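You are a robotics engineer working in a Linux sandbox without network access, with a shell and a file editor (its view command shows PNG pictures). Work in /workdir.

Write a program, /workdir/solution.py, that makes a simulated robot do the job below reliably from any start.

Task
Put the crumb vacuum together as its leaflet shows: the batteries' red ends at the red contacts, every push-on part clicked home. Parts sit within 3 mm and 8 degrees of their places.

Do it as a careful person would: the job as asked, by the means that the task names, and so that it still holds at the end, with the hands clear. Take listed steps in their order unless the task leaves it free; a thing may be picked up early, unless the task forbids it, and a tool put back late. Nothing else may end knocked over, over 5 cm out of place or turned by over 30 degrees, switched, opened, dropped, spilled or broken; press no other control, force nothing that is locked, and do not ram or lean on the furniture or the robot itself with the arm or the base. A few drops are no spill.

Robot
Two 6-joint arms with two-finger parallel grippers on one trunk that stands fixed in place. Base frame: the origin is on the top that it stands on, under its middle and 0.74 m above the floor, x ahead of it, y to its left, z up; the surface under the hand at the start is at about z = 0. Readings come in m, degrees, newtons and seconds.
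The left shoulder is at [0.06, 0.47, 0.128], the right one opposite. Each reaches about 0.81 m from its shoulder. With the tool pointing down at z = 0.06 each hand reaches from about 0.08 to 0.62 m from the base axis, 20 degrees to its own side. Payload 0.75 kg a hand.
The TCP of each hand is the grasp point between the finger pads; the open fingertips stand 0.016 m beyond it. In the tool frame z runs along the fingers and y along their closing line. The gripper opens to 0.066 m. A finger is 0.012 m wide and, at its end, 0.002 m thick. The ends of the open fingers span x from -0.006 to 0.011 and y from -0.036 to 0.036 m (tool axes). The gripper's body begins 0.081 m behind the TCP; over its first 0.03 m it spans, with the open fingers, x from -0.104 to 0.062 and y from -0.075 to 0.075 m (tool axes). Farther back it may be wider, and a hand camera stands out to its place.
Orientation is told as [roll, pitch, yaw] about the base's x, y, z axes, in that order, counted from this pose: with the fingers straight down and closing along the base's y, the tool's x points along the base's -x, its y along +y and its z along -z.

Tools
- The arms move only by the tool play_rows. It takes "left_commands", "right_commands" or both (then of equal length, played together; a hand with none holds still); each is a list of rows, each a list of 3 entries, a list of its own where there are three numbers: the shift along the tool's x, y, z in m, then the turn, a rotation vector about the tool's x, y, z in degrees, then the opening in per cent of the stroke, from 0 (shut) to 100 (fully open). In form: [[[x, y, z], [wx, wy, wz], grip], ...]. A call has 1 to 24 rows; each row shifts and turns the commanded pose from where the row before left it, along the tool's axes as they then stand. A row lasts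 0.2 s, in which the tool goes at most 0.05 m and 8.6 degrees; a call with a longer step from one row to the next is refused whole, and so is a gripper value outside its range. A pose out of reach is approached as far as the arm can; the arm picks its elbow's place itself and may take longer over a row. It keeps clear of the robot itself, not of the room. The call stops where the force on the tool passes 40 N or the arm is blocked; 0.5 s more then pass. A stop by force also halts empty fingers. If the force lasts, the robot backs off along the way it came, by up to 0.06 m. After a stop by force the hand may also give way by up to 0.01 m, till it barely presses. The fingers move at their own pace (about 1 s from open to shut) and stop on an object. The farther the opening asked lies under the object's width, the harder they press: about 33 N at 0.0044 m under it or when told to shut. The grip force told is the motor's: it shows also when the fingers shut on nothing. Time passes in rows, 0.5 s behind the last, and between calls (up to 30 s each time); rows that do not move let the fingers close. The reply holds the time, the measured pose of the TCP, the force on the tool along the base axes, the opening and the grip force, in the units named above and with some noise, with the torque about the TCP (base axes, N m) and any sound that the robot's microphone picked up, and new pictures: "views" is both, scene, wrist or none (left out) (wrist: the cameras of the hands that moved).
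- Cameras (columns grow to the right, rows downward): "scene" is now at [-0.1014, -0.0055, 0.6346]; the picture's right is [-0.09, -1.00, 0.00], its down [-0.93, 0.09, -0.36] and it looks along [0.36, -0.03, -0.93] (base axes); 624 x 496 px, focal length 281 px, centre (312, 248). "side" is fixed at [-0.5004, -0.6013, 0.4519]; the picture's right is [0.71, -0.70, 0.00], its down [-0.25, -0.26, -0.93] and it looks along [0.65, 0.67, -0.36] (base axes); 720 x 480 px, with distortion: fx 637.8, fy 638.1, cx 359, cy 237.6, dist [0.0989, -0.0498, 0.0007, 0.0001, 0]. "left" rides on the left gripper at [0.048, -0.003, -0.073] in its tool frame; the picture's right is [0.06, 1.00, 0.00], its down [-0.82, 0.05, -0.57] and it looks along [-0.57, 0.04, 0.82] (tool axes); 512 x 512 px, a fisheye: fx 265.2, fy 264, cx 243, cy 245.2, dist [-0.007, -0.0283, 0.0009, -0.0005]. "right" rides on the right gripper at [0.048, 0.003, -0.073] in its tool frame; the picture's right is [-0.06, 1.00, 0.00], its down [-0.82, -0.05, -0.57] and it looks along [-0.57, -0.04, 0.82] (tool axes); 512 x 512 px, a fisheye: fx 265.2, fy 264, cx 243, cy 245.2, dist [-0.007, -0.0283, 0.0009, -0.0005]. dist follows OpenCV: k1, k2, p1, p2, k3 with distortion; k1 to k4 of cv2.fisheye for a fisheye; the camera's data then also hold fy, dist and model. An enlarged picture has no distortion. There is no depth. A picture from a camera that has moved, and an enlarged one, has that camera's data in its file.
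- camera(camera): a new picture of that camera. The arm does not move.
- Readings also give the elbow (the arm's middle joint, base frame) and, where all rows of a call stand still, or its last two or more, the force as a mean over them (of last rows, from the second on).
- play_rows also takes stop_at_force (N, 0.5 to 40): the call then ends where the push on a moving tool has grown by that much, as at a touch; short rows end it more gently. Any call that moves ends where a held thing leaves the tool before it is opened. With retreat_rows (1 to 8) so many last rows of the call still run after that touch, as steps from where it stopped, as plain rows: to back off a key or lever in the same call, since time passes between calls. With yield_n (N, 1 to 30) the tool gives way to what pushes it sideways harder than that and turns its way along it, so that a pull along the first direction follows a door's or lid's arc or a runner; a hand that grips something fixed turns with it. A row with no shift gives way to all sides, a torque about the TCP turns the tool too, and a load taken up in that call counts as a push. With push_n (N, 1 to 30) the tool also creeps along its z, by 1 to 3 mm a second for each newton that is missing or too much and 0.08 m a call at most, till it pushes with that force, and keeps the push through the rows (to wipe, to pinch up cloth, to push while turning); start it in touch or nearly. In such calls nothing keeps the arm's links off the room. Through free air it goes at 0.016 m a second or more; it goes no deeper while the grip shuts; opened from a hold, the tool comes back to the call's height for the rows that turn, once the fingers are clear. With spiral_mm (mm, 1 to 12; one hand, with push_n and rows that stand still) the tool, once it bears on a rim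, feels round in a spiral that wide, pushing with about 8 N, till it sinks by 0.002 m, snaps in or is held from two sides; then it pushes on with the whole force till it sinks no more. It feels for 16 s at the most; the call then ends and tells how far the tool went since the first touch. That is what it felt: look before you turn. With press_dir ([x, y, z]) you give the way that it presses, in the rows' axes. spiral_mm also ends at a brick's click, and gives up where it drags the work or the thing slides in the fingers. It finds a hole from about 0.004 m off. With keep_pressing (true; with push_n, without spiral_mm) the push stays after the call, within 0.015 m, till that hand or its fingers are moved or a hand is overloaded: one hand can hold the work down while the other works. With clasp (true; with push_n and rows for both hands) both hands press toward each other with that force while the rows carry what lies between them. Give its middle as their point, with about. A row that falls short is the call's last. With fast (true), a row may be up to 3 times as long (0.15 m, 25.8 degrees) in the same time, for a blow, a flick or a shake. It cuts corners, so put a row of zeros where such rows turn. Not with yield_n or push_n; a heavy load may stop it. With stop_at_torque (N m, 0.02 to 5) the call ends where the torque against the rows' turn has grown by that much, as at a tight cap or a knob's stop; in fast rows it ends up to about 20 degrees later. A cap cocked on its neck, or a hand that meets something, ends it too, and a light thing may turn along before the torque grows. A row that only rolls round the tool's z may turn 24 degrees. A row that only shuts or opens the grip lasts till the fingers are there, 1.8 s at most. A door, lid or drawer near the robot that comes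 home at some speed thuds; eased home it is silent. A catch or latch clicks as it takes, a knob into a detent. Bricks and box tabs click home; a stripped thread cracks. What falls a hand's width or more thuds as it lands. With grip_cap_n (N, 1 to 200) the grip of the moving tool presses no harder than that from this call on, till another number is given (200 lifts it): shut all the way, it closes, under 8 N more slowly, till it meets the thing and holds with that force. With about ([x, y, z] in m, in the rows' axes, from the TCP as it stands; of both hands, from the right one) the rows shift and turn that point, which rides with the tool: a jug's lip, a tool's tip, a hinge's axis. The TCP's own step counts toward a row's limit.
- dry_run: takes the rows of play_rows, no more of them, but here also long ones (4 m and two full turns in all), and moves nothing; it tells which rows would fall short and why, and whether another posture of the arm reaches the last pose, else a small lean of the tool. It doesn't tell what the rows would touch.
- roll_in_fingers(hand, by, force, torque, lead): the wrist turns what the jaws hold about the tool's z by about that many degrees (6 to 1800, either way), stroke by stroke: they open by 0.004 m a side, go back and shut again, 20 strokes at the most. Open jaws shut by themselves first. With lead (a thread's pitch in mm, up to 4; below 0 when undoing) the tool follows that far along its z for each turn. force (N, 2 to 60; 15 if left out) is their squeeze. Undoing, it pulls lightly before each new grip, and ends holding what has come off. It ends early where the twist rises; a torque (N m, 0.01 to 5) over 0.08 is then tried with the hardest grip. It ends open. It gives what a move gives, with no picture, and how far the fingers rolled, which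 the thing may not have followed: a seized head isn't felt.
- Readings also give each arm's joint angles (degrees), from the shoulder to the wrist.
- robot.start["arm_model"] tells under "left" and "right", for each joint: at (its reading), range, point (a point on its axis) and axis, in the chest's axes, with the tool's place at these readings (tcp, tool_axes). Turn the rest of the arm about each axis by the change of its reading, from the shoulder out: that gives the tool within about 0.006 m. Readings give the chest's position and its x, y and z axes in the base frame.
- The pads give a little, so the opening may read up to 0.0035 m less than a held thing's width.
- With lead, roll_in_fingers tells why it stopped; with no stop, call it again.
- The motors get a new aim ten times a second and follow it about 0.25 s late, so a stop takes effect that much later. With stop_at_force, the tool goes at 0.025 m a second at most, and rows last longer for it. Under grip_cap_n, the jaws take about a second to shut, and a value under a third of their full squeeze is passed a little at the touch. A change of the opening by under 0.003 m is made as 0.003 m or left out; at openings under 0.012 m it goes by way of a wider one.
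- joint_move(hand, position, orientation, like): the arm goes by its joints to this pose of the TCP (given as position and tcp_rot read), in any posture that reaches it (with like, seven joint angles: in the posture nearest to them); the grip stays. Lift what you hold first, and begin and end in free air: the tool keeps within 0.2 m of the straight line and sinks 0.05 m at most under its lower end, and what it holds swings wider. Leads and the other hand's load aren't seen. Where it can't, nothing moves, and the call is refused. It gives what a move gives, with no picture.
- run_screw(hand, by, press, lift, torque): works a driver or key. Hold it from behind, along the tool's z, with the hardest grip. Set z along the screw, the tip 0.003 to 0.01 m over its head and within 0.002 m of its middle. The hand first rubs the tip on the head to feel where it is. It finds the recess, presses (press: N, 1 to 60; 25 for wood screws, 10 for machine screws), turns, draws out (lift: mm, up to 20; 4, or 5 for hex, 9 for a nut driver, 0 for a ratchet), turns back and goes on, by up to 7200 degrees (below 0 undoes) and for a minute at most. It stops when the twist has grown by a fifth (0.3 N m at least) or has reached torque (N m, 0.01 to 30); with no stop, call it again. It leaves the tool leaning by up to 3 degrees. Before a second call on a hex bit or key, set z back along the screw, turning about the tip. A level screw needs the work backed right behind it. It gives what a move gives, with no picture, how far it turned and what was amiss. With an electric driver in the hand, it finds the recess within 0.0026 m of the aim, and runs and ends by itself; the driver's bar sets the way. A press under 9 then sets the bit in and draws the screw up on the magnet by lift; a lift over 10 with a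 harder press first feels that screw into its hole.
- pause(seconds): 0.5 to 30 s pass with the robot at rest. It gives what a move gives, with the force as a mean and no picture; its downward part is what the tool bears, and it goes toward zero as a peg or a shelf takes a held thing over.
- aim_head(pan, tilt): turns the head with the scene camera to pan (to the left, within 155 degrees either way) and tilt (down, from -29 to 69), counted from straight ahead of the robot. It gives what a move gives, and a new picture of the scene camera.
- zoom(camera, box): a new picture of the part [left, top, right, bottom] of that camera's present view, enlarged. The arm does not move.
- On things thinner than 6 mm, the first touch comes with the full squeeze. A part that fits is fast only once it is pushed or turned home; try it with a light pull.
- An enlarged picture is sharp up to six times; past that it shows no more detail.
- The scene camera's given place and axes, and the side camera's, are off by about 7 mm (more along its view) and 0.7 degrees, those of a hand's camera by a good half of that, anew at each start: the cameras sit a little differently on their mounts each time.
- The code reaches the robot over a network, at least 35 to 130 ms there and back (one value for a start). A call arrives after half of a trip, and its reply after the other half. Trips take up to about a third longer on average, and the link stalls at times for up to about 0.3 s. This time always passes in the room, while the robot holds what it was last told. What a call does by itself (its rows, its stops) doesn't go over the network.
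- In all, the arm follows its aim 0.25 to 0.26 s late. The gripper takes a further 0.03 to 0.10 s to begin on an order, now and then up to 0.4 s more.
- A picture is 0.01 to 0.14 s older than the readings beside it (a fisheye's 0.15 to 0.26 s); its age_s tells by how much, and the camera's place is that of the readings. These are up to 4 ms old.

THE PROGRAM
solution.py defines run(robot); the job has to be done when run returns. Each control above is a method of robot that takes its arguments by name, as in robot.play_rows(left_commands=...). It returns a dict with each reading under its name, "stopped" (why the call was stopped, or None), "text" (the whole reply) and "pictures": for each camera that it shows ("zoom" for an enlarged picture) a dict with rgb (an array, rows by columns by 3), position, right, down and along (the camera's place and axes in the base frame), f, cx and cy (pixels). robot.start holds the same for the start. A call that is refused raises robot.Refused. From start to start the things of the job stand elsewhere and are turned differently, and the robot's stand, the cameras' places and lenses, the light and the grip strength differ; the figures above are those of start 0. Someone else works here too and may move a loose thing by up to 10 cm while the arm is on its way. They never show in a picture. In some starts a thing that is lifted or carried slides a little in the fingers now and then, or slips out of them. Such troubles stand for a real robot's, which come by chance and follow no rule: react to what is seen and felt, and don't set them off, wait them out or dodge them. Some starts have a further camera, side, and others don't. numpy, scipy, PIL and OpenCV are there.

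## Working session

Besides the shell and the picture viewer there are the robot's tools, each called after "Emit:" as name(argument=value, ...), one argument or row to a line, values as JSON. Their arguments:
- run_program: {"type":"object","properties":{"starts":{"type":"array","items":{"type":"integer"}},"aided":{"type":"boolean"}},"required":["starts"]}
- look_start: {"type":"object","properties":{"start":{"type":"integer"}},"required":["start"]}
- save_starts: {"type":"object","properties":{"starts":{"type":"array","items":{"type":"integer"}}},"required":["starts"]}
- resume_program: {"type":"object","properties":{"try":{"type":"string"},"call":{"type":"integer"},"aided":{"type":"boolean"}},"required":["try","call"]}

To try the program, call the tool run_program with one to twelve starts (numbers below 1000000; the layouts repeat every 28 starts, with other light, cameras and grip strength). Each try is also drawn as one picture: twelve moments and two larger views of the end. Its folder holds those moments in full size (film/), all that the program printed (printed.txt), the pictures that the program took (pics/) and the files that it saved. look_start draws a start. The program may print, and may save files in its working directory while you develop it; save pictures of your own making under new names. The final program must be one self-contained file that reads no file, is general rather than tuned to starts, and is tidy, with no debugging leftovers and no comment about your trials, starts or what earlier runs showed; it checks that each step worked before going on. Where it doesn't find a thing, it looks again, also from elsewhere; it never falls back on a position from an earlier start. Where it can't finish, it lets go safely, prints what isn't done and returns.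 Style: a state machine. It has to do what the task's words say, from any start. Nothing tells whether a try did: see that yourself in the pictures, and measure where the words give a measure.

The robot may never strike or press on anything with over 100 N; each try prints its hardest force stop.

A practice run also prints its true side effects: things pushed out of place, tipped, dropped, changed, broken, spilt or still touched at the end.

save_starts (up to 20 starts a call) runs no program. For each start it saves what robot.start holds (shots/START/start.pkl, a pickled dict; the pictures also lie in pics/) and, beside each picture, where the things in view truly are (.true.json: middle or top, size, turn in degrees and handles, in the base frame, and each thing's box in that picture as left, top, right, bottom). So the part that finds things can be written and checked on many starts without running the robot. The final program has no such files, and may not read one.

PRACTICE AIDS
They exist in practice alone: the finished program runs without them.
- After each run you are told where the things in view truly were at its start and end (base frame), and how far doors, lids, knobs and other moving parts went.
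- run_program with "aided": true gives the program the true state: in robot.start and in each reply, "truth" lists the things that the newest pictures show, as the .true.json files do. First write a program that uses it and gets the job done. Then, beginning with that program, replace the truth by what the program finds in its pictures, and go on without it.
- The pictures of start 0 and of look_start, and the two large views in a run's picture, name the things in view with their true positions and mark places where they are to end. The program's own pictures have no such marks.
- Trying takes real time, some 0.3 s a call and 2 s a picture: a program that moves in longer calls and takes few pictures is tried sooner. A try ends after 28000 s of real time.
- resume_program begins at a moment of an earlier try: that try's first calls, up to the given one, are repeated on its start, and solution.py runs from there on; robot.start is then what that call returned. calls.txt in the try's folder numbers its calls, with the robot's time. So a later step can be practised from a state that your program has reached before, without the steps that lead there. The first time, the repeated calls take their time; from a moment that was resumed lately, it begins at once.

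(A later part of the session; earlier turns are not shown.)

```bash
cd /workdir && wc -l src/*.py && cat build.sh && cat src/i_job.py
```

```text
  129 src/a_geom.py
  101 src/b_view.py
  287 src/c_model.py
   62 src/d_parts.py
  366 src/e_arm.py
  175 src/f_scene.py
   74 src/g_steps.py
  215 src/h_bench.py
  346 src/i_job.py
 1755 total
#!/bin/bash
# build.sh [final | python lines for the dev build]
cd /workdir
if [ "$1" = final ]; then cat src/*.py | grep -v '#DEV$' > solution.py
else { cat src/*.py dev/hooks.py; echo "STOP=99"; printf '%s\n' "$@"; } > solution.py; fi
python3 -m py_compile solution.py && wc -l solution.py
# ---------------------------------------------------------------- the job

MOST_STATES = 120           # that one step of the leaflet may go through
MOST_PRESSES = 3
CHECK_SWINGS = (0, 45, -45)     # the sides from which a fitted part is looked at, one after the other
SURE_FIT = 0.65
LOOKOUTS = (0.26, 0.3), (0.24, 0.06), (0.08, 0.18), (0.05, 0.33)
# Where a part is aimed after it has missed its opening: mm along and across the camera's line of sight.
AIMS = np.array([(0, 0, 0), (0, 0, 0), (1.7, 0, 0), (-1.7, 0, 0), (0, 1.6, 0), (0, -1.6, 0), (3.2, 0, 0), (-3.2, 0, 0)]) * MM


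class Job(Bench):
    """The state machine: each state is a method that returns the next one."""

    def __init__(self, robot):
        super().__init__(robot)
        self.sighted = False        # the hand has measured the stack since the head last looked
        self.astray = False         # the stack stands too far from an arm that has to build on it
        self.fitted = False         # the part has been let go on the stack
        self.felt = []              # how far it stood over its seat after each push with the fingertips
        self.states = self.misses = self.looks = 0

    def run(self):
        state = self.prepare
        state = dev_job(self, state)  #DEV
        while state:
            self.states += 1
            if self.states > MOST_STATES:
                state = self.give_up
            state = dev_state(self, state)  #DEV
            try:
                state = state()
            except (Setback, self.robot.Refused) as trouble:
                print(f'Setback in "{state.__name__}": {trouble}')
                dev_setback(state, trouble)  #DEV
                state = self.recover

    # ---- getting the lie of the land

    def prepare(self):
        """Both hands go out of the head's view and learn how their cameras sit."""
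        for arm in self.arms:
            arm.go(at_height(arm.goal, 0.25), PARKED[arm.side], step=0.045)
            arm.anchor()
            arm.find_fingers()
        return self.survey

    def survey(self):
        """The head finds the stack and the loose parts."""
        self.park()
        self.scene.photograph()
        self.scene.find_all([self.stack] + [step.part for step in self.todo])
        dev_survey(self)  #DEV
        self.sighted = False
        return self.plan

    def look_around(self):
        """The hands look from above for what the head hasn't found."""
        missing = self.stack if self.stack.lost else self.part
        others = [part for part in self.loose() + [self.stack] if part.T is not None and part is not missing]
        missing.not_at.clear()
        best, spots = Fit(None, missing.good_fit), grid(*WORK_AREA, SPACING)
        for self.arm in self.arms:
            side = np.sign(self.arm.chain.shoulder[1])
            for x, y in LOOKOUTS:
                if best.support < SURE_FIT:
                    self.hover(np.array([x, side * y, 0.14]))
                    near = spots[np.linalg.norm(spots - (x, side * y, 0), axis=1) < 0.16]
                    found = self.scene.find(missing, [self.arm.look()], others, near)
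                    if found.support > best.support:
                        best, missing.T = found, moved(found.T, -self.arm.drift)
            self.park()
        if missing.T is None:
            raise Setback(f'the {missing.name} is nowhere to be seen')
        return self.plan

    def plan(self):
        """Chooses the hand for the next step, and sees that it knows where the stack stands."""
        if not self.todo:
            return self.finish
        if self.stack.lost or self.part.lost:
            return self.survey if self.sighted else self.look_around
        arm, work = self.nearest_arm(self.part.middle()), self.locate
        place = self.site[:3, 3] if self.sighted else self.stack.middle()
        self.astray |= apart(place, arm.chain.shoulder) > REACH
        self.astray |= self.sighted and len(self.done) == 1 and self.farthest(place) > EASY_REACH
        if self.astray:
            arm, work = self.nearest_arm(self.stack.middle()), self.shift_stack
        if self.sighted:
            return work if arm is self.arm else self.survey
        self.arm, self.site = arm, upright(self.stack.T[:3, 3] + arm.drift, heading(self.site[:, 0]))
        return self.inspect if arm.calibrated else self.calibrate

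    def calibrate(self):
        """The hand looks at the stack from several sides, to learn by how much its readings are off."""
        arm, top, sightings = self.arm, shift(z=self.stack.shape.top), []
        radius, heights = 0.045, (0, -5, 5, -10, 10, -15, 15)
        for swing, lean in ((0, 0), (-55, 0), (50, 0), (0, -20)):
            self.stack.not_at.append(self.stack.middle())
            self.hover((self.site @ top)[:3, 3], swing, lean)
            self.measure_stack(radius, (10, 10, 10, 4, 0), heights=heights)
            self.stack.not_at.clear()
            sightings.append((arm.joints, inverse(arm.tool) @ self.site @ top))
            arm.learn(sightings, (self.stack.T @ top)[:3, 3])
            self.site = arm.tool @ sightings[-1][1] @ inverse(top)
            radius, heights = 0.012, (0, -4, 4)
        arm.calibrated = True
        return self.inspect

    def inspect(self):
        """The hand measures the stack from straight above."""
        before = self.site
        self.hover(apply(before, self.stack.shape.top * UP))
        self.measure_stack(0.035, heights=(0, -4, 4))
        self.arm.drift = flat((self.site - self.stack.T)[:3, 3])
        self.sighted = apart(before[:3, 3], self.site[:3, 3]) < 8 * MM
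        return self.plan if self.sighted else self.inspect

    def shift_stack(self):
        """Takes the stack by its uppermost middle part and slides it to where both hands reach it."""
        arm, step = self.arm, [step for step in self.done if tilt_of(step.seat) < 45][-1]
        spots = [spot for spot in grid((0.12, 0.26), (-0.03, 0.03), 0.005) if self.farthest(spot) < EASY_REACH - 0.012]
        spots.sort(key=lambda spot: apart(spot, self.site[:3, 3]))
        way = flat(self.free_spots(spots, 0.075, but=self.stack)[0] - self.site[:3, 3])
        T = self.site @ self.stack.placed[step.part]
        if step.part.shape.period == 180:
            T = self.measure(step.part, [T], 3 * MM, (3, 3, 1.5, 1, 0))
        tools = [T @ grip for grip in step.grips if angle_between(grip[:3, 2], -UP) < 5]
        tool = self.approach(easiest((arm.effort(tool), tool) for tool in tools), 0.035)
        arm.open(step.width + 2 * FINGER_ROOM)
        arm.glide(tool)
        arm.shut(step.soft)
        arm.go(moved(tool, 2 * MM * UP), moved(tool, way + 2 * MM * UP), moved(tool, way), step=4 * MM, stay=True)
        arm.open(step.width + 2 * FINGER_ROOM)
        arm.rise(0.035)
        self.site, self.astray = moved(self.site, way), False
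        return self.survey

    # ---- one step of the leaflet

    def locate(self):
        """The hand measures the next part from above, and looks again if the head had it the wrong way round."""
        arm, step, part = self.arm, self.step, self.part
        self.found = before = moved(part.T, arm.drift)
        spot = flat(part.middle(before))
        point = spot + part.top(before) * UP
        tools = self.grasps(before, step.grips) or self.grasps(before, step.spare) or [pose(arm.facing(point))]
        part.not_at.append(part.middle())
        self.hover(point, wrap(heading(-tools[0][:, 0]) - heading(point - arm.chain.shoulder)))
        if len(part.rests) > 1:
            floor = spot + self.scene.floor(part.middle()) * UP
            self.measure_part(0.025, others=[moved(rest, floor) for rest in part.rests])
        else:
            self.measure_part(0.025, heights=(0, -4, 4))
        part.not_at.clear()
        if part.shape is BATTERY:
            self.found = red_end_first(arm.look(), self.found, 17, 7)
        arm.drift = flat(part.middle(self.found) - part.middle())
        part.T = moved(self.found, -arm.drift)
        return self.locate if angle_between(self.found[:3, 2], before[:3, 2]) > 30 else self.pick

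    def pick(self):
        """Grips the part, in a way that lets it be fitted if there is one, and lifts it."""
        arm, step, part = self.arm, self.step, self.part
        for grips, then in ((step.grips, self.carry), (step.spare, self.put_down),
                            (leaning([*step.spare, *step.grips]), self.put_down)):
            tool = self.best_grasp(grips, fitting=then == self.carry)
            if tool is not None:
                break
        else:
            raise Setback(f'the fingers cannot get at the {part.name}')
        self.grip = inverse(self.found) @ tool
        over = moved(tool, (part.top(self.found) - apply(tool, TIP)[2] + 14 * MM) * UP)
        arm.go(at_height(over, max(over[2, 3], arm.goal[2, 3] - 0.01)), over, step=0.02, stay=True)
        self.measure_part(4 * MM, covers=[(self.stack.shape, self.site)])
        arm.open(step.width + 2 * FINGER_ROOM)
        arm.glide(self.found @ self.grip)
        note('  at grip', (arm.tool - self.found @ self.grip)[:3, 3] / MM, arm.force)  #DEV
        arm.shut(step.soft)
        note('  width', arm.width / MM)  #DEV
        if not step.width / 2 < arm.width < step.width + 2.5 * MM:
            raise Setback(f'the fingers missed the {part.name}')
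        self.held = inverse(arm.tool) @ self.found
        self.held[1, 3] -= apply(self.held, self.grip[:3, 3])[1]
        part.T, self.fitted, arm.clicked, self.misses, self.felt = None, False, False, 0, []
        arm.rise(0.02, step=5 * MM)
        self.measure_load()
        return then

    def carry(self):
        """Takes the part over its seat and measures the two against each other."""
        arm, step = self.arm, self.step
        aside = 50 * MM * (self.part.shape.radius > 40 * MM)        # a wide part would hide the stack
        self.travel((moved(tool, (step.entry + 20 * MM) * UP + aside * unit(flat(tool[:3, :3] @ (-0.4, side, 0))))
                     for tool in self.placements(self.held) for side in (1, -1)), 0)
        self.measure_load()
        level = angle_between(arm.tool[:3, 2], -UP) > 45
        self.measure_stack(5 * MM, (4, 4, 4, 3, 0) if level else (3, 3, 1.5, 0.7, 0),
                           [(self.part.shape, arm.tool @ self.held)])
        return self.insert

    def insert(self):
        """Lowers the part into its seat and pushes it as hard as the grip allows.  If it misses the opening it
        is lifted again and aimed a little differently."""
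        arm, step = self.arm, self.step
        tools = self.placements(self.held)
        if not tools or self.misses == len(AIMS) or angle_between(self.held[2, :3], self.grip[:3, 2]) > 25:
            raise Setback(f'the {self.part.name} does not go in as it is held')
        tool = max(tools, key=lambda tool: np.sum(tool[:3, :3] * arm.goal[:3, :3]))
        tool = moved(tool, turn(UP, heading(tool[:, 1]) + 90) @ AIMS[self.misses])
        point = apply(self.held, self.part.shape.bottom * UP * (tilt_of(step.seat) < 45))
        inside = step.entry - step.short - 3 * MM
        arm.go(at_height(tool, arm.goal[2, 3]), step=0.008, stay=True)
        arm.glide(moved(tool, (step.entry + 2 * MM) * self.site[:3, 2]), point)
        left = arm.push(moved(tool, step.short * UP), point, step.force, inside, 0 if step.short else 1.5 * MM)
        note('  left', left / MM, arm.clicked)  #DEV
        if left > inside:
            self.misses += 1
            arm.rise(0.015, step=5 * MM)
            return self.carry
        self.fitted = True
        self.let_go()
        return self.check

    def check(self):
        """Looks how the part sits.  It is done once it has clicked, or lies flush if it has no catch."""
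        arm, step, part = self.arm, self.step, self.part
        swing, radius, before = CHECK_SWINGS[self.looks], (6 + 10 * self.looks) * MM, self.site
        self.looks += 1
        self.hover(flat(part.middle(self.found)) + part.top(self.found) * UP, swing, spread=0)
        if not part.outer:
            self.measure_stack(radius, covers=[(part.shape, self.found)])
        over = (part.middle(self.found) - part.middle(self.seat))[2]
        seated = moved(self.found, flat((self.site - before)[:3, 3]) - over * UP)
        self.found = levelled(seated, part.shape, heading(self.found[:, 0]))
        self.measure_part(radius, np.arange(0, max(over / MM, 0) + 4, 3), [(self.stack.shape, self.site)])
        self.looks = 0
        off = part.middle(self.found) - part.middle(self.seat)
        askew = angle_between(self.found[:3, 2], self.seat[:3, 2])
        note('  sits', off / MM, askew)  #DEV
        entered = askew < 6 and off[2] < step.entry - 2 * MM and np.hypot(*off[:2]) < (8 if part.outer else 3.5) * MM
        flush = off[2] < 1.5 * MM or min(self.felt, default=1) < 2.5 * MM
        if step.snaps and arm.clicked or entered and flush and (not step.snaps or len(self.felt) == MOST_PRESSES):
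            return self.accept
        if entered and len(self.felt) < MOST_PRESSES:
            return self.press
        print(f'The {part.name} is not in its seat and is taken up again.')
        return self.pick

    def press(self):
        """Pushes the part home with the fingertips."""
        arm, step = self.arm, self.step
        off = self.part.middle(self.found) - self.part.middle(self.seat)
        T = moved(self.found if self.part.outer else self.seat, -off[2] * UP * self.part.outer)
        tools, proud = easiest((arm.effort(T @ way), T @ way) for way in step.presses), max(off[2], 0)
        arm.opening = step.span
        tool = self.approach(tools, proud + 20 * MM)
        arm.open(step.span)
        arm.glide(moved(tool, (proud + 2.5 * MM) * UP))
        left = arm.push(tool, TIP, FULL_PUSH if step.snaps else 6, beyond=4 * MM)
        self.felt.append(left)
        note('  left', left / MM, arm.clicked)  #DEV
        self.found = moved(self.found, (max(left, 0) - proud) * UP)
        arm.rise(0.02, step=6 * MM)
        return self.check

    def accept(self):
        """Counts the part as built in."""
        step, part, T = self.step, self.part, self.stack.T
        if step.snaps and not self.arm.clicked:
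            print(f'The {part.name} sits flush after a firm push, but no click was heard.')
        place = self.stack.placed[step.base] @ step.seat
        if part.outer:
            self.site = self.found @ inverse(place)
        self.stack = Stack({**self.stack.placed, part: place})
        self.stack.T = T
        self.done.append(self.todo.pop(0))
        self.fitted, self.states, self.looks = False, 0, 0
        if part.outer:
            self.measure_stack(4 * MM)
        if part.shape in (DECK, MOTOR):
            view = self.arm.look()
            for later in (later for later in self.todo if later.part.shape is BATTERY):
                deck = self.site @ self.stack.placed[later.base]
                later.seat = inverse(deck) @ red_end_first(view, deck @ later.seat, 27.3, 4)
        return self.plan

    # ---- when something goes wrong

    def recover(self):
        """Gets the hand clear and goes on from what it then holds and sees."""
        arm = self.arm
        if self.held is not None:
            arm.shut(self.step.soft)
            if arm.width < self.step.width / 2:
                self.found, self.held = arm.tool @ self.held, None
                self.fitted = apart(self.part.middle(self.found), self.site[:3, 3]) < 0.04
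        if self.held is None:
            arm.open(arm.width + 6 * MM)
        arm.ease()
        arm.rise(0.025)
        if self.fitted and self.looks < len(CHECK_SWINGS):
            return self.check
        if self.fitted and arm.clicked:
            return self.accept
        self.sighted, self.fitted, self.looks = False, False, 0
        if self.held is not None:
            return self.put_down
        return self.survey if all(arm.mount is not None for arm in self.arms) else self.prepare

    def put_down(self):
        """Lays the part on a new, free spot, turned so that it can be gripped well."""
        arm, step, part = self.arm, self.step, self.part
        shoulder, points = arm.chain.shoulder, self.obstacles()
        spots = [spot for spot in grid((0.08, 0.3), (0.1, 0.36), 0.02) * (1, np.sign(shoulder[1]), 1)
                 if apart(spot, part.middle(self.found)) > 0.03]
        spots.sort(key=lambda spot: abs(apart(spot, shoulder) - 0.3))
        rest = part.rests[0 if angle_between(self.grip[:3, 2], -UP) > 45 else -1]
        rests = [upright(spot, yaw) @ rest for spot in self.free_spots(spots, part.shape.size + 0.025)[:12:3]
                 for yaw in ALL_ROUND]
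        tools = easiest((self.grip_cost(T @ self.grip, points) + 2 * min(self.grip_cost(T @ step.grips[0], points), 50),
                         T @ self.grip) for T in rests)
        tool = self.approach(tools, 0.02)
        arm.glide(moved(tool, 2.5 * MM * UP))
        arm.push(tool, TIP, 3)
        self.let_go()
        return self.plan if self.sighted else self.survey

    def give_up(self):
        """Sets down what is held, takes the hand away and tells what is left."""
        arm = self.arm
        for action in (lambda: self.held is None or arm.push(at_height(arm.goal, 0), TIP, 3),
                       lambda: self.held is None or self.let_go(), self.park):
            try:
                action()
            except (Setback, self.robot.Refused):
                pass
        print('Not done:', ', '.join(step.part.name for step in self.todo) or 'taking the hands away')

    def finish(self):
        self.park()
        print('The crumb vacuum is put together.')


def run(robot):
    Job(robot).run()
```

```bash
cd /workdir && cat src/h_bench.py
```

```text
# ---------------------------------------------------------------- the bench

PARKED = {side: pose(TOOL_DOWN, (0.27, y, 0.25)) for side, y in (('left', 0.42), ('right', -0.42))}
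EASY_REACH, REACH = 0.51, 0.54      # from a shoulder to where its arm builds well, and where it still can
FINGER_ROOM = 5 * MM        # between each open finger and the part


def at_height(T, z):
    return moved(T, (z - T[2, 3]) * UP)


def levelled(T, shape, yaw, within=5):
    """A measured pose set level, unless it is really askew; a standing part is also spun to near the yaw."""
    if abs(tilt_of(T) - 90) < within:
        return lying(apply(T, shape.middle), heading(T[:, 2])) @ shift(*-shape.middle)
    spin = wrap(yaw - heading(T[:, 0]))
    if tilt_of(T) < 45:
        T = T @ upright((0, 0, 0), spin - wrap(spin, 180) * (shape.period == 180))
    return upright(T[:3, 3], heading(T[:, 0])) if tilt_of(T) < within else T


def easiest(options):
    """The poses among (cost, pose) pairs that can be had at all, the cheapest first."""
    return [T for cost, T in sorted(options, key=lambda option: option[0]) if np.isfinite(cost)]


class Bench:
    """What is known of the work, and the moves and measurements that the states share."""

    def __init__(self, robot):
        self.robot, self.scene = robot, Scene(robot)
        self.arms = [Arm(robot, side) for side in PARKED]
        self.arm = self.arms[0]                 # the one at work; the other is parked
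        first, *self.todo = leaflet()
        self.done = [first]
        self.stack = Stack({first.part: first.seat})
        self.site = np.eye(4)                   # the stack's pose, as the hand measures it
        self.found = None                       # the part's pose, as the hand measures it
        self.grip = self.held = None            # the tool's planned pose on the part; the part's on the tool

    @property
    def step(self):
        return self.todo[0]

    @property
    def part(self):
        return self.step.part

    @property
    def seat(self):
        return self.site @ self.stack.placed[self.step.base] @ self.step.seat

    def loose(self):
        return [step.part for step in self.todo if step.part.T is not None]

    def nearest_arm(self, point):
        return min(self.arms, key=lambda arm: apart(point, arm.chain.shoulder))

    def farthest(self, point):
        return max(apart(point, arm.chain.shoulder) for arm in self.arms)

    # ---- room to move

    def obstacles(self, but=None):
        """Points on all that stands on the table, as the hand would measure them."""
        points = [apply(part.T, part.surface) + self.arm.drift for part in self.loose() if part is not but]
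        points += [apply(T, TRAYS[side].surface()) + self.arm.drift for side, T in self.scene.trays.items()]
        if self.stack.T is not None and self.stack is not but:
            points.append(apply(self.site, self.stack.surface))
        return np.concatenate([np.zeros((1, 3))] + points)

    def lifted(self, tool, points, margin, spread):
        """The lowest pose, from this one straight up, at which the hand and its load clear the points."""
        points = points[np.hypot(*(points - tool[:3, 3])[:, :2].T) < 0.25]
        if self.held is not None:
            load = apply(tool @ self.held, self.part.surface)
            middle = load.mean(0)
            under = np.hypot(*(points - middle)[:, :2].T) < np.hypot(*(load - middle)[:, :2].T).max() + spread
            tool = moved(tool, max(points[under, 2].max(initial=TRAY_FLOOR) + margin - load[:, 2].min(), 0) * UP)
        while clearance(tool, self.arm.opening, points, spread) < margin:
            tool = moved(tool, 4 * MM * UP)
        return tool

    def travel(self, goals, spread=20 * MM):
        """Goes to the first of the goals that can be reached, over all that is in the way but as low as is safe.
        spread: how far things near the goal may lie from where they are thought to be.  Gives the goal's number."""
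        arm, points = self.arm, self.obstacles()
        for number, goal in enumerate(goals):
            goal = self.lifted(goal, points, 6 * MM, spread)
            try:
                line = [arm.goal] + [arm.chain.place(q + arm.offsets) for q in arm.course([goal], 0.04)]
            except Setback:
                continue
            needed = [self.lifted(T, points, 10 * MM, 20 * MM)[2, 3] for T in line]
            for least in (0, 0.12, 0.18):
                heights = [max(least, *needed[max(k - 1, 0):k + 2]) for k in range(len(line))]
                path = [at_height(T, z) for T, z in zip(line, heights)] + [goal]
                if arm.reaches(path):
                    arm.go(path[0], step=0.015)
                    arm.go(*path[1:], step=0.045, stay=True)
                    return number
        raise Setback(f'the {arm.side} hand has no way to its goal')

    def approach(self, tools, height):
        """Goes to a height over the first of these poses of the tool that can be reached, and gives that pose."""
        return tools[self.travel((moved(tool, height * UP) for tool in tools), 0)]

    def hover(self, point, swing=0, lean=0, spread=20 * MM):
        """Brings the open hand over a point to look at it, turned as asked or as near to that as it can be."""
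        arm = self.arm
        arm.opening = STROKE
        turns = [arm.facing(point, share * swing) @ turn([0, 1, 0], lean + more)
                 for more in (0, -20, 15, 30) for share in (1, 0.5, 0)[:3 if swing else 1]]
        self.travel((pose(R, point - R @ (0.01, 0, 0.056)) for R in turns), spread)

    def park(self):
        if np.abs(self.arm.goal - PARKED[self.arm.side]).max() > 0.05:
            self.travel([PARKED[self.arm.side]])

    def let_go(self):
        """Opens the fingers a little and draws them back."""
        arm = self.arm
        dev_release(self, 'before')  #DEV
        arm.open(self.step.width + (4 * MM if self.part.shape is BATTERY else 2 * FINGER_ROOM))
        self.found, self.held = arm.tool @ self.held, None
        self.part.T = moved(self.found, -arm.drift)
        dev_release(self, 'open')  #DEV
        arm.go(arm.goal @ shift(z=-0.03), step=6 * MM)
        dev_release(self, 'back')  #DEV

    def free_spots(self, spots, enough, but=None):
        """The spots, set on their floors: first those with enough room round them, then those with the most."""
        points = self.obstacles(but)
        room = KDTree(points[points[:, 2] > 2 * TRAY_FLOOR, :2]).query(np.array(spots)[:, :2])[0]
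        spots = np.array(spots)[np.argsort(-np.minimum(room, enough), kind='stable')]
        return spots + self.scene.floor(spots - self.arm.drift)[:, None] * UP

    # ---- measuring with the hand's camera

    def measure(self, part, guesses, radius, slack, covers=(), wider=(), shapes=None):
        """The part's pose in a new picture.  It is sought within radius of the guesses, and then of the wider ones."""
        view = self.arm.look(part.middle(guesses[0]), part.shape.size + radius + 10 * MM * bool(wider))
        for starts, more in ((guesses, 0), (wider, 10 * MM)):
            if starts:
                found = best_of(search(view, shape, starts, radius + more, slack, covers, 6 + len(starts) // 8,
                                       doubts=(0.7, 0.55, 0.5)) for shape in shapes or [part.shape])
                dev_fit(self.arm, part, view, starts[0], found, covers, (starts, radius + more, slack))  #DEV
                if found.support > part.good_fit:
                    return found.T
        raise Setback(f'the {part.name} is not where it was expected')

    def measure_part(self, radius, heights=(0,), covers=(), others=()):
        """Measures the next part where it rests, level or askew, or in one of some other poses.  The size of
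        a lying part tells too little of its distance, so that is kept close to the heights given."""
        T, middle = self.found, self.part.middle(self.found)
        lies = tilt_of(T) > 45
        guesses = varied(T, middle, heights, [UP * yaw for yaw in (0, -8, 8)[:3 if lies else 1]]) + list(others)
        T = self.measure(self.part, guesses, radius, (10, 10, 0.5 if lies else 3, 3, 0), covers,
                         wider=varied(T, middle, (2, 7, 12), tilts(8, 17)))
        self.found = levelled(T, self.part.shape, heading(self.found[:, 0]))

    def measure_load(self):
        """Measures the part in the fingers, where it may have slid or swung."""
        arm, step, shapes = self.arm, self.step, None
        if step.soft:
            shares = np.minimum(arm.width / step.width + np.arange(-0.01, 0.045, 0.01), 1)
            shapes = [step.part.shape.squashed(share) for share in np.unique(shares)]
            self.held = self.held @ upright((0, 0, 0), heading(inverse(self.held)[:, 0]))
        T, pads = arm.tool @ self.held, apply(arm.tool, TIP - 4 * MM * UP)
        swings = [arm.tool[:3, 1] * angle for angle in range(-40, 41, 8)]
        T = self.measure(step.part, varied(T, pads, (0, -3, 3)), 4 * MM, (3, 3, 3, 4, 0), shapes=shapes,
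                         wider=varied(T, pads, (0, -4, -8), swings))
        self.held = inverse(arm.tool) @ T

    def measure_stack(self, radius, slack=(10, 10, 1.5, 0.7, 0), covers=(), heights=(0,)):
        """Measures what is built.  The tilt that it seems to have is kept: that is the hand's own error."""
        shape, yaw = self.stack.shape, heading(self.site[:, 0])
        guess = upright(apply(self.site, shape.top * UP) - shape.top * UP, yaw)
        T = self.measure(self.stack, varied(guess, shape.middle, heights), radius, slack, covers)
        spin = yaw - heading(T[:, 0])
        self.site = T @ upright((0, 0, 0), spin - wrap(spin, 180) * bool(shape.period))

    # ---- planning

    def grip_cost(self, tool, points):
        """How awkward it is to grip the next part with the tool so, among these points; infinite if impossible."""
        lean, slope = angle_between(tool[:3, 2], -UP), abs(angle_between(tool[:3, 1], UP) - 90)
        if lean > 65 or slope > 25:
            return np.inf
        room = clearance(tool, self.step.width + 2 * FINGER_ROOM, points) / MM
        if room < -2:
            return np.inf
        return self.arm.effort(tool) + slope / 3 + min(lean, abs(lean - 30)) / 15 - 3 * min(room, 5)

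    def grasps(self, T, grips):
        """The tool's poses that grip the part at T clear of all else: the best first."""
        points = self.obstacles(self.part)
        return easiest((self.grip_cost(T @ grip, points), T @ grip) for grip in grips)

    def best_grasp(self, grips, fitting=False):
        """The best pose that grips the next part and that the arm reaches with room to spare, or None."""
        for tool in self.grasps(self.found, grips):
            nearer = moved(tool, 4 * MM * unit(flat(self.arm.chain.shoulder - tool[:3, 3])))
            fits = not fitting or self.placements(inverse(tool) @ self.found)
            if fits and self.arm.reaches([moved(nearer, 0.04 * UP), nearer]):
                return tool
        return None

    def placements(self, held):
        """The tool's poses that put the part, so held, on its seat: the easiest first."""
        spins = [-heading(inverse(held)[:, 2])] if tilt_of(self.seat) > 45 else range(0, 360, 10)
        tools = [self.seat @ upright((0, 0, 0), spin) @ inverse(held) for spin in spins]
        return easiest((self.arm.effort(moved(tool, 0.03 * UP)), tool) for tool in tools)
```

```bash
cd /workdir && cat src/e_arm.py src/g_steps.py
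```

```text
# ---------------------------------------------------------------- the arms

STROKE = 66 * MM
TIP = np.array([5.3, 0, 15.4]) * MM                        # middle of the fingers' ends, tool frame
FINGER_EDGES = np.array([[(9.5, 0, 15.5), (1, 0, 15.1)], [(-1.4, 0.2, 12.4), (-21.1, 5.7, -41.1)],
                         [(9.2, 3.0, 13.5), (17.1, 19.1, -24.8)]]) * MM
FINGER = np.array([(11, 0, 15.6), (-0.5, 0, 15.2), (11, 2, 15.6), (-0.5, 2, 15.2), (-29, 6.7, -61), (-29, 34, -61),
                   (21, 5, -35), (20, 24, -35)]) * MM
KNUCKLE = np.array([(x, y, z) for x, z in ((25, -38), (31, -46), (31, -58), (-29, -61), (-29, -80), (31, -80))
                    for y in (5, 34)]) * MM
FRICTION = np.array([0.2, 0.6, 0.48, 0.12, 0.22, 0.33])    # degrees by which a turning joint trails
STIFFNESS = np.array([400, 400, 290, 10, 10, 10])            # N m per radian
OFFSET_SPREAD = np.array([1.5, 0.8, 0.8, 2.5, 1.5, 2.5])   # degrees by which the joints' readings may be off
# How far the hand stands out, in mm, at some distances behind the fingers' ends: toward the camera,
# away from it, and sideways from each finger's inner face.
HAND_BACK, HAND_FRONT, HAND_REAR, HAND_SIDE = np.array(
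    [(0, 11, 0.5, 2), (50, 21, 19, 24), (53, 31, 20, 34), (86, 31, 29, 34), (87, 62, 104, 75)]).T * MM
FULL_PUSH = 44              # N asked of the joints; friction takes a part of it


class Setback(Exception):
    """A step didn't go as planned."""


def both_fingers(points, width):
    """Points given on one finger, for each of the two at this opening."""
    return [(points + (0, width / 2, 0)) * (1, side, 1) for side in (-1, 1)]


def clearance(tool, opening, points, spread=0.0):
    """How far the hand keeps off the points, each of which may lie up to spread to one side."""
    x, y, z = apply(inverse(tool), points).T
    front, rear, side = (np.interp(TIP[2] - z, HAND_BACK, out) for out in (HAND_FRONT, HAND_REAR, HAND_SIDE))
    beside = np.max([x - front, -x - rear, np.abs(y) - np.minimum(side + opening / 2, HAND_SIDE[-1])], 0)
    return float(np.min(np.maximum(beside - spread, z - TIP[2]), initial=1.0))


class Chain:
    """The joints of one arm, in degrees."""

    def __init__(self, start, side):
        model = start['arm_model'][side]
        chest = pose(nearest_rotation(np.transpose(start['chest axes'])), start['chest position'])
        self.real = [k for k, axis in enumerate(model['axis']) if any(axis)]
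        self.axes = unit(np.array(model['axis'])[self.real]) @ chest[:3, :3].T
        self.points = apply(chest, np.array(model['point'])[self.real])
        self.rest = np.array(model['at'])[self.real]
        self.limits = np.array(model['range'])[self.real]
        self.tool = chest @ pose(nearest_rotation(np.transpose(model['tool_axes'])), model['tcp'])
        self.shoulder = self.points[1]

    def motion(self, q):
        """The tool's pose, and how it shifts and turns for a degree of each joint."""
        T, axes, points = np.eye(4), [], []
        for axis, point, angle in zip(self.axes, self.points, np.radians(q - self.rest)):
            axes.append(T[:3, :3] @ axis)
            points.append(T[:3, :3] @ point + T[:3, 3])
            R = rotation_by(axis * angle)
            T = T @ pose(R, point - R @ point)
        T = T @ self.tool
        return T, np.radians(np.vstack([np.cross(axes, T[:3, 3] - np.array(points)).T, np.transpose(axes)]))

    def place(self, q):
        return self.motion(q)[0]

    def solve(self, goal, q):
        """The joint angles nearest to q that come closest to the goal."""
        for _ in range(25):
            T, J = self.motion(q)
            miss = np.concatenate([(goal - T)[:3, 3], rotation_vector(goal[:3, :3] @ T[:3, :3].T)])
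            if np.abs(miss).max() < 1e-5:
                break
            step = np.linalg.solve(J.T @ J + 1e-10 * np.eye(6), J.T @ miss)
            q = q + step / max(1, np.abs(step).max() / 25)
        return q

    def posture(self, goal):
        """The joint angles for the goal with the wrist bent the usual way, or None if it is out of reach."""
        wrist = apply(goal, (0, 0, -0.2))
        swing = wrap(heading(wrist - self.shoulder) - heading(self.points[4] - self.shoulder))
        q = np.array([wrap(self.rest[0] + swing * self.axes[0][2]), 10, 100, 0, 70, 0])
        q = max((q + (0, 0, 0, 0, 0, roll) for roll in (-135, -45, 45, 135)),
                key=lambda q: np.trace(self.place(q)[:3, :3].T @ goal[:3, :3]))
        q = wrap(self.solve(goal, q))
        inside = np.all((q > self.limits[:, 0] + 5) & (q < self.limits[:, 1] - 5)) and q[4] > 8 and abs(q[3]) < 110
        return q if inside and np.abs(self.place(q) - goal).max() < 1e-3 else None


class Arm:
    """One arm with its hand and camera.  Its poses are true ones: the readings, put right by
    what the camera has seen of things whose height and tilt are known."""

    def __init__(self, robot, side):
        self.robot, self.side = robot, side
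        self.chain = Chain(robot.start, side)
        self.offsets, self.calibrated = np.zeros(6), False
        self.drift = np.zeros(3)        # from where the head has a thing to where this hand measures it
        self.lens = robot.start['pictures'][side]
        self.mount = self.given_mount = None
        self.opening, self.clicked = STROKE, False
        self.sense = np.zeros(6)
        self.read(robot.start)
        self.command, self.aim = self.chain.place(self.joints), self.joints

    # ---- readings

    def read(self, reply):
        told = pose(from_rpy(reply[self.side + '_tcp_rot']), reply[self.side + '_position'])
        self.joints = self.chain.solve(told, np.array(reply[self.side + '_joint angles'])[self.chain.real])
        self.width = reply[self.side + '_gripper_width']
        self.force = np.array(reply[self.side + '_wrist_force'])
        self.clicked = self.clicked or 'snap' in reply['text'] or 'click' in reply['text']
        dev_read(self, reply)  #DEV
        return reply

    @property
    def tool(self):
        return self.chain.place(self.joints + self.offsets)

    @property
    def goal(self):
        """Where the tool was last told to be."""
        return self.chain.place(self.aim + self.offsets)

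    def facing(self, point, swing=0.0):
        """The fingers straight down over a point, the camera on the shoulder's side, then swung round."""
        return from_rpy([0, 0, heading(point - self.chain.shoulder) + swing])

    def effort(self, tool):
        """How far the wrist has to turn from its ease for this pose, in steps of 30 degrees."""
        q = self.chain.posture(tool)
        if q is None:
            return np.inf
        return (abs(q[4] - 45) + 0.3 * abs(q[5]) if angle_between(tool[:3, 2], -UP) > 45 else abs(q[5])) / 30

    # ---- moving

    def course(self, goals, step):
        """Joint readings along straight lines through the goals."""
        q, course = self.aim + self.offsets, []
        for goal in goals:
            start, first = self.chain.place(q), q
            near = np.abs(goal - start)[:3, :3].max() < 0.15 and np.abs(goal - start)[:3, 3].max() < 0.1
            last = self.chain.solve(goal, q) if near else self.chain.posture(goal)
            if last is None:
                raise Setback(f'the {self.side} hand cannot reach a pose')
            way = (goal - start)[:3, 3]
            n = int(max(np.linalg.norm(way) / step, np.abs(last - first).max() / 7) + 1)
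            for share in np.arange(1, n + 1) / n:
                R = self.chain.place(first + share * (last - first))[:3, :3]
                q = self.chain.solve(pose(R, start[:3, 3] + share * way), q)
                course.append(q - self.offsets)
        return course

    def row(self, start, end):
        step = inverse(start) @ end
        return [step[:3, 3].tolist(), np.degrees(rotation_vector(step[:3, :3])).tolist(), 100 * self.opening / STROKE]

    def reaches(self, goals):
        """Whether the robot can go through the goals without meeting itself."""
        try:
            course = self.course(goals, 0.08)
        except Setback:
            return False
        places = [self.command] + [self.chain.place(q) for q in course[::-1][::len(course) // 24 + 1][::-1]]
        rows = [self.row(a, b) for a, b in zip(places, places[1:])]
        try:
            return 'fall short' not in self.robot.dry_run(**{self.side + '_commands': rows})['text']
        except self.robot.Refused:
            return False

    def held_at(self, q, lead=0.0):
        """The command that holds the joints at these readings against their sag, with a lead in degrees."""
        stretch = apart(self.chain.place(q)[:3, 3], self.chain.shoulder)
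        return self.chain.place(q + (0, -2.5 * stretch, -0.25, 0, 0, 0) + lead)

    def rows_to(self, command):
        """Rows that take the commanded pose there."""
        step = inverse(self.command) @ command
        spin = rotation_vector(step[:3, :3])
        n = int(max(np.linalg.norm(step[:3, 3]) / 0.049, np.degrees(np.linalg.norm(spin)) / 8.5) + 1)
        places = [self.command @ pose(rotation_by(spin * k / n), step[:3, 3] * k / n) for k in range(n + 1)]
        self.command = command
        return [self.row(a, b) for a, b in zip(places, places[1:])]

    def follow(self, course, stay=False):
        """Plays joint readings, each joint led by as much as friction makes it trail.  Where the arm is
        to stay, the lead ends once it is there, or it would creep on."""
        rows = []
        for q in list(course) + [course[-1]] * 2 * stay:
            self.sense = np.where(np.abs(q - self.aim) > 0.02, np.sign(q - self.aim), self.sense)
            self.aim = q
            rows += self.rows_to(self.held_at(q, self.sense * FRICTION))
        if stay:
            rows += self.rows_to(self.held_at(self.aim))
        for k in range(0, len(rows), 24):
            self.play(rows[k:k + 24])

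    def play(self, rows, **options):
        reply = self.read(self.robot.play_rows(**{self.side + '_commands': rows}, **options))
        if reply['stopped'] or 'out of reach' in reply['text']:
            self.anchor()
            raise Setback(reply['stopped'] or f'the {self.side} hand fell short')
        return reply

    def anchor(self):
        """Makes the place where the tool stands its commanded pose."""
        self.aim, self.command = self.joints, self.chain.place(self.joints)
        self.sense = np.zeros(6)
        try:
            self.read(self.robot.joint_move(hand=self.side, position=self.command[:3, 3].tolist(),
                                            orientation=to_rpy(self.command[:3, :3]).tolist()))
        except self.robot.Refused:
            pass

    def go(self, *goals, step=0.03, stay=False):
        self.follow(self.course(goals, step), stay)

    def rise(self, height, step=0.012):
        self.go(moved(self.goal, height * UP), step=step, stay=True)

    def nudge(self, offset):
        self.play(self.rows_to(moved(self.command, offset)))
        self.aim = self.joints

    def glide(self, goal, point=TIP):
        """Lowers a point of the tool exactly to its place at the goal.  The joints keep sliding one way,
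        so that they trail evenly, and each short step puts right what the one before has strayed.
        It comes in from the outside, since an outward step would turn the elbow back."""
        target = apply(goal, point)
        out = unit(flat(target - self.chain.shoulder))
        across = np.cross(UP, out)
        height = (apply(self.goal, point) - target)[2] - 3 * MM
        upper, lower = (self.chain.solve(moved(goal, z * UP + 2.5 * MM * out), self.joints + self.offsets) - self.offsets
                        for z in (height + 3 * MM, height))
        sense = np.where(np.abs(lower - upper) > 0.03, np.sign(lower - upper), 0)
        self.play(self.rows_to(self.held_at(lower, sense * FRICTION)))
        level, drag = self.command[2, 3] - max(height, (apply(self.tool, point) - target)[2]), 0.0
        for _ in range(40):
            miss = target - apply(self.tool, point)
            behind = level - miss[2] - self.command[2, 3]
            dev_glide(self, miss, behind, across)  #DEV
            if miss[2] > -0.6 * MM:
                break
            if behind > 7 * MM:
                raise Setback(f'something is in the way of the {self.side} hand')
            if behind > 4 * MM and miss[2] > -2.5 * MM:
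                return self.ease()
            drop = np.clip(-0.3 * miss[2], 1.2 * MM, 5 * MM)
            before, drag = drag, np.sign(miss @ across) * 0.8 * MM * (abs(miss @ across) > 0.4 * MM)
            self.nudge(min(0.5 * miss @ out, 0.25 * drop) * out + (0.5 * miss @ across + drag - before) * across
                       - drop * UP)
        self.aim = self.joints

    def push(self, goal, point, force, entry=1.0, beyond=2.5 * MM):
        """Goes on from a glide straight down to the goal, and where it is held up bears down harder,
        up to the force.  Higher than entry over the goal it doesn't force its way.  Gives the height left."""
        start, top = self.command, (apply(self.tool, point) - apply(goal, point))[2]
        J = np.degrees(self.chain.motion(self.joints)[1])
        lean = np.degrees(-(J[:3] + np.cross(J[3:].T, goal[:3, :3] @ point).T)[2] / STIFFNESS)
        height, bearing_down = top, 0
        while height > -beyond and bearing_down <= (force if height < entry else min(force, 9)):
            line = moved(start, (height - top - 2 * MM) * UP)
            self.play(self.rows_to(self.chain.place(self.chain.solve(line, self.joints) + lean * bearing_down)))
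            before, height = height, (apply(self.tool, point) - apply(goal, point))[2]
            dev_push(self, goal, point, bearing_down)  #DEV
            if self.clicked and height < 2 * MM or self.force[2] > 33:
                break
            if before - height < 0.6 * MM:
                bearing_down += 3 if bearing_down < 9 else 5
            elif before - height > 2.5 * MM:
                bearing_down = max(bearing_down - 3, 0)
        self.ease()
        return height

    def ease(self):
        """Takes the load off the joints where they stand."""
        self.aim = self.joints
        self.play(self.rows_to(self.held_at(self.aim)))

    def open(self, opening):
        self.opening = float(np.clip(opening, 0, STROKE))
        self.play([self.row(self.command, self.command)] * 2)

    def shut(self, gently=False):
        """Shuts the fingers.  On a soft thing they first only touch it, and then squeeze a little."""
        self.opening = 0
        for squeeze in (2, 7) if gently else (200,):
            self.play([self.row(self.command, self.command)] * 2, grip_cap_n=squeeze)

    # ---- seeing

    def look(self, point=None, radius=1.0):
        """A picture from the hand's camera, enlarged round the point if that gains detail."""
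        picture = None
        if point is not None:
            whole = View(self.lens, self.tool @ self.mount)
            middle, half = whole.project(point), max(radius * whole.pixels_per_metre(point), 45)
            box = np.clip([middle - half, middle + half], 0, whole.width - 1).ravel()
            if half < 125 and min(box[2:] - box[:2]) > half:
                picture = self.robot.zoom(camera=self.side, box=[int(b) for b in box])['pictures']['zoom']
        if picture is None:
            picture = self.robot.camera(camera=self.side)['pictures'][self.side]
        self.joints = self.chain.solve(camera_pose(picture) @ inverse(self.given_mount), self.joints)
        view = View(picture, self.tool @ self.mount)
        for corners in both_fingers(FINGER, self.width) + both_fingers(KNUCKLE, self.width):
            view.hide(apply(self.tool, corners))
        return view

    def find_fingers(self):
        """Learns how the camera sits on the hand from the outlines of the fingers at two openings."""
        shots = []
        for opening in (0.4 * STROKE, STROKE):
            self.open(opening)
            picture = self.play([self.row(self.command, self.command)], views='wrist')['pictures'][self.side]
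            given = self.given_mount = inverse(self.chain.place(self.joints)) @ camera_pose(picture)
            lines = np.concatenate(both_fingers(FINGER_EDGES, self.width))
            shots.append((View(picture, given), *along_lines(lines, 1.2 * MM)))
        steps = np.arange(-12, 12.1, 1.0) * MM
        shifts = np.stack(np.meshgrid(steps[3:-3], steps[3:-3], steps[::2]), -1).reshape(-1, 3)
        score = 0
        for view, points, tangents in shots:
            normals = drawn(view, np.eye(4), points[::4], tangents[::4])[1]
            pixels = view.project(points[::4] - (shifts @ given[:3, :3].T)[:, None])
            score = score + np.tanh(view.contrast(pixels, normals * 1.5) / 0.6).mean(1)
        x = np.concatenate([shifts[score.argmax()], np.zeros(3)])
        spread = np.concatenate([np.array([2.5, 2.5, 4]) * MM, np.radians([0.3] * 3)])

        def seen(view, points, x):
            view.T = given @ pose(rotation_by(x[3:]), x[:3])
            return view.project(points)

        for reach in (6, 4, 3, 2, 2):
            normal, side = np.diag(spread ** -2), -x / spread ** 2
            for view, points, tangents in shots:
                J = np.stack([seen(view, points, x + e * 1e-5) - seen(view, points, x) for e in np.eye(6)], -1) / 1e-5
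                pixels, normals = drawn(view, np.eye(4), points, tangents)
                way, strength = nearest_edges(view, pixels, normals, reach)
                J = (J * normals[..., None]).sum(1)
                Jw = J.T * strength / (1 + (way / (0.4 * reach)) ** 2) ** 2
                normal, side = normal + Jw @ J, side + Jw @ way
            x = x + np.linalg.solve(normal, side)
        self.mount = given @ pose(rotation_by(x[3:]), x[:3])

    def learn(self, sightings, place):
        """Puts the joints' readings right.  The sightings, as (readings, pose on the tool), show one upright
        thing; it stands at about the place and at just that height."""
        x, prior = np.concatenate([self.offsets, place]), np.concatenate([np.zeros(6), place])
        spread = np.concatenate([OFFSET_SPREAD, np.array([8, 8, 0.3]) * MM])
        scale = np.array([0.6 * MM] * 3 + [np.radians(0.5)] * 2)
        for width in (50, 10, 4, 3, 3):
            normal, side = np.diag(spread ** -2), (prior - x) / spread ** 2
            for q, seen in sightings:
                tool, motion = self.chain.motion(q + x[:6])
                T, J = tool @ seen, np.zeros((5, 9))
                J[:3, :6] = motion[:3] + np.cross(motion[3:].T, (T - tool)[:3, 3]).T
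                J[3:, :6] = np.cross(motion[3:].T, T[:3, 2]).T[:2]
                J[:3, 6:] = -np.eye(3)
                miss = np.concatenate([x[6:] - T[:3, 3], -T[:2, 2]]) / scale
                weight = 1 / (1 + miss @ miss / width ** 2)
                J = J / scale[:, None]
                normal, side = normal + weight * J.T @ J, side + weight * J.T @ miss
            x = x + np.linalg.solve(normal, side)
        self.offsets = x[:6]


# ---------------------------------------------------------------- the leaflet's steps

ALL_ROUND = range(0, 360, 15)


def from_above(height, yaws=ALL_ROUND):
    """Poses of the tool in a standing part's frame, with the fingers' ends at a height in mm."""
    return [upright(height * MM * UP, yaw) @ pose(TOOL_DOWN) @ shift(*-TIP) for yaw in yaws]


def across(along, depth, yaw, lean=0):
    """A pose of the tool in a lying part's frame, with the fingers' ends so many mm along its axis and under
    it.  At yaw 0 the camera is toward the part's bottom; a lean takes the wrist away from the camera's side."""
    turned = pose(from_rpy([0, 0, yaw]) @ turn([0, 1, 0], lean), np.array([along, 0, -depth]) * MM)
    return inverse(lying((0, 0, 0), 0)) @ turned @ shift(*-TIP)


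def leaning(grips):
    """The grips with the wrist leant away from the camera's side, for a part that lies close to a shoulder."""
    return [grip @ pose(turn([0, 1, 0], lean), TIP - 6 * MM * np.sin(np.radians(lean)) * UP) @ shift(*-TIP)
            for lean in (12, 24) for grip in grips]


class Step:
    """One part put on its base.  Lengths are given in mm and forces in N.

    seat: the part's pose in the base's frame; entry: how far over the seat it can first touch;
    grips: ways to hold it for fitting; spare: ways to hold it only to lay it down better;
    width: its thickness between the fingers; soft: whether it gives in a grip;
    force: how hard it may be pushed while held; short: how far over its seat it is let go;
    presses: ways to push it home with the fingertips, which then stand span apart; snaps: whether it clicks.
    """

    def __init__(self, part, base, seat, entry, grips, width, presses, span=0, spare=(), force=FULL_PUSH,
                 short=0, snaps=True, soft=False):
        self.part, self.base, self.seat, self.force, self.snaps, self.soft = part, base, seat, force, snaps, soft
        self.grips, self.spare, self.presses = grips, spare, presses
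        self.entry, self.width, self.span, self.short = np.array([entry, width, span, short]) * MM


def leaflet():
    """The steps that build the vacuum, beginning with the dust pot that stands on the table."""
    pot = Part('dust pot', POT, [], standing(POT))
    valve = Part('inlet valve', VALVE, [(ORANGE, 8, 10)], standing(VALVE))
    mesh = Part('mesh filter', FILTER, [(BLUE, 42.3, 8)], standing(FILTER))
    housing = Part('fan housing', HOUSING, [(WHITE, 36, 12)], standing(HOUSING))
    fan = Part('fan wheel', FAN, [(RED, 17, 5)], standing(FAN))
    deck = Part('battery deck', DECK, [(GREY, 42, 14)], standing(DECK))
    motor = Part('motor', MOTOR, [(DARK, 8, 12)], on_its_side(MOTOR) + standing(MOTOR))
    shell = Part('top shell', SHELL, [(TEAL, 36, 30)], standing(SHELL))
    button = Part('push button', BUTTON, [(WHITE, 4, 20)], standing(BUTTON))
    slanting = [upright((0, 0, 0), yaw) @ across(18, 4, 0, lean) for lean in (30, 22) for yaw in ALL_ROUND]
    level = [across(along, 4, yaw) for along in (13, 6, 20) for yaw in (0, 180)]
    by_the_ends = [across(13, -4, yaw) for yaw in (90, 270)]
    batteries = [
        Step(Part(name, BATTERY, [(RED, 2, 18), (DARK, 2, -8)], on_its_side(BATTERY)), deck,
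             lying((sign * 28 * MM, 0, 20.9 * MM), sign * 90), 12, [across(16, 3, 0), across(-16, 3, 180)], 14,
             [across(0, -7, yaw) for yaw in (90, 270)], span=20, spare=[across(0, 3, yaw) for yaw in (0, 180)],
             force=3, snaps=False)
        for name, sign in (('first battery', 1), ('second battery', -1))]
    return [
        Step(pot, None, np.eye(4), 0, from_above(8), 22.2, []),
        Step(valve, pot, shift(z=12 * MM), 6, from_above(3), 29.6, from_above(10), span=14, force=9, soft=True),
        Step(mesh, pot, shift(z=29 * MM), 13, from_above(5, (0, 180)), 6, from_above(12), force=9, snaps=False),
        Step(housing, pot, shift(z=34 * MM), 8, from_above(13.3), 5, from_above(12), span=44),
        Step(fan, housing, shift(z=12 * MM), 10, from_above(11.5), 14.1, from_above(17), force=14, snaps=False),
        Step(deck, housing, shift(z=27 * MM), 5, from_above(17, (0, 180)), 31.2, from_above(13.9, (0, 180)), span=40),
        Step(motor, deck, shift(z=15 * MM), 18, slanting + from_above(18), 24, from_above(26), force=3, short=5,
             snaps=False, spare=level + by_the_ends),
        *batteries,
        Step(shell, deck, shift(z=8 * MM), 6, from_above(40), 41.8, from_above(49.9), span=31),
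        Step(button, shell, shift(z=38 * MM), 12, from_above(14), 22.9, from_above(20), force=14)]
```

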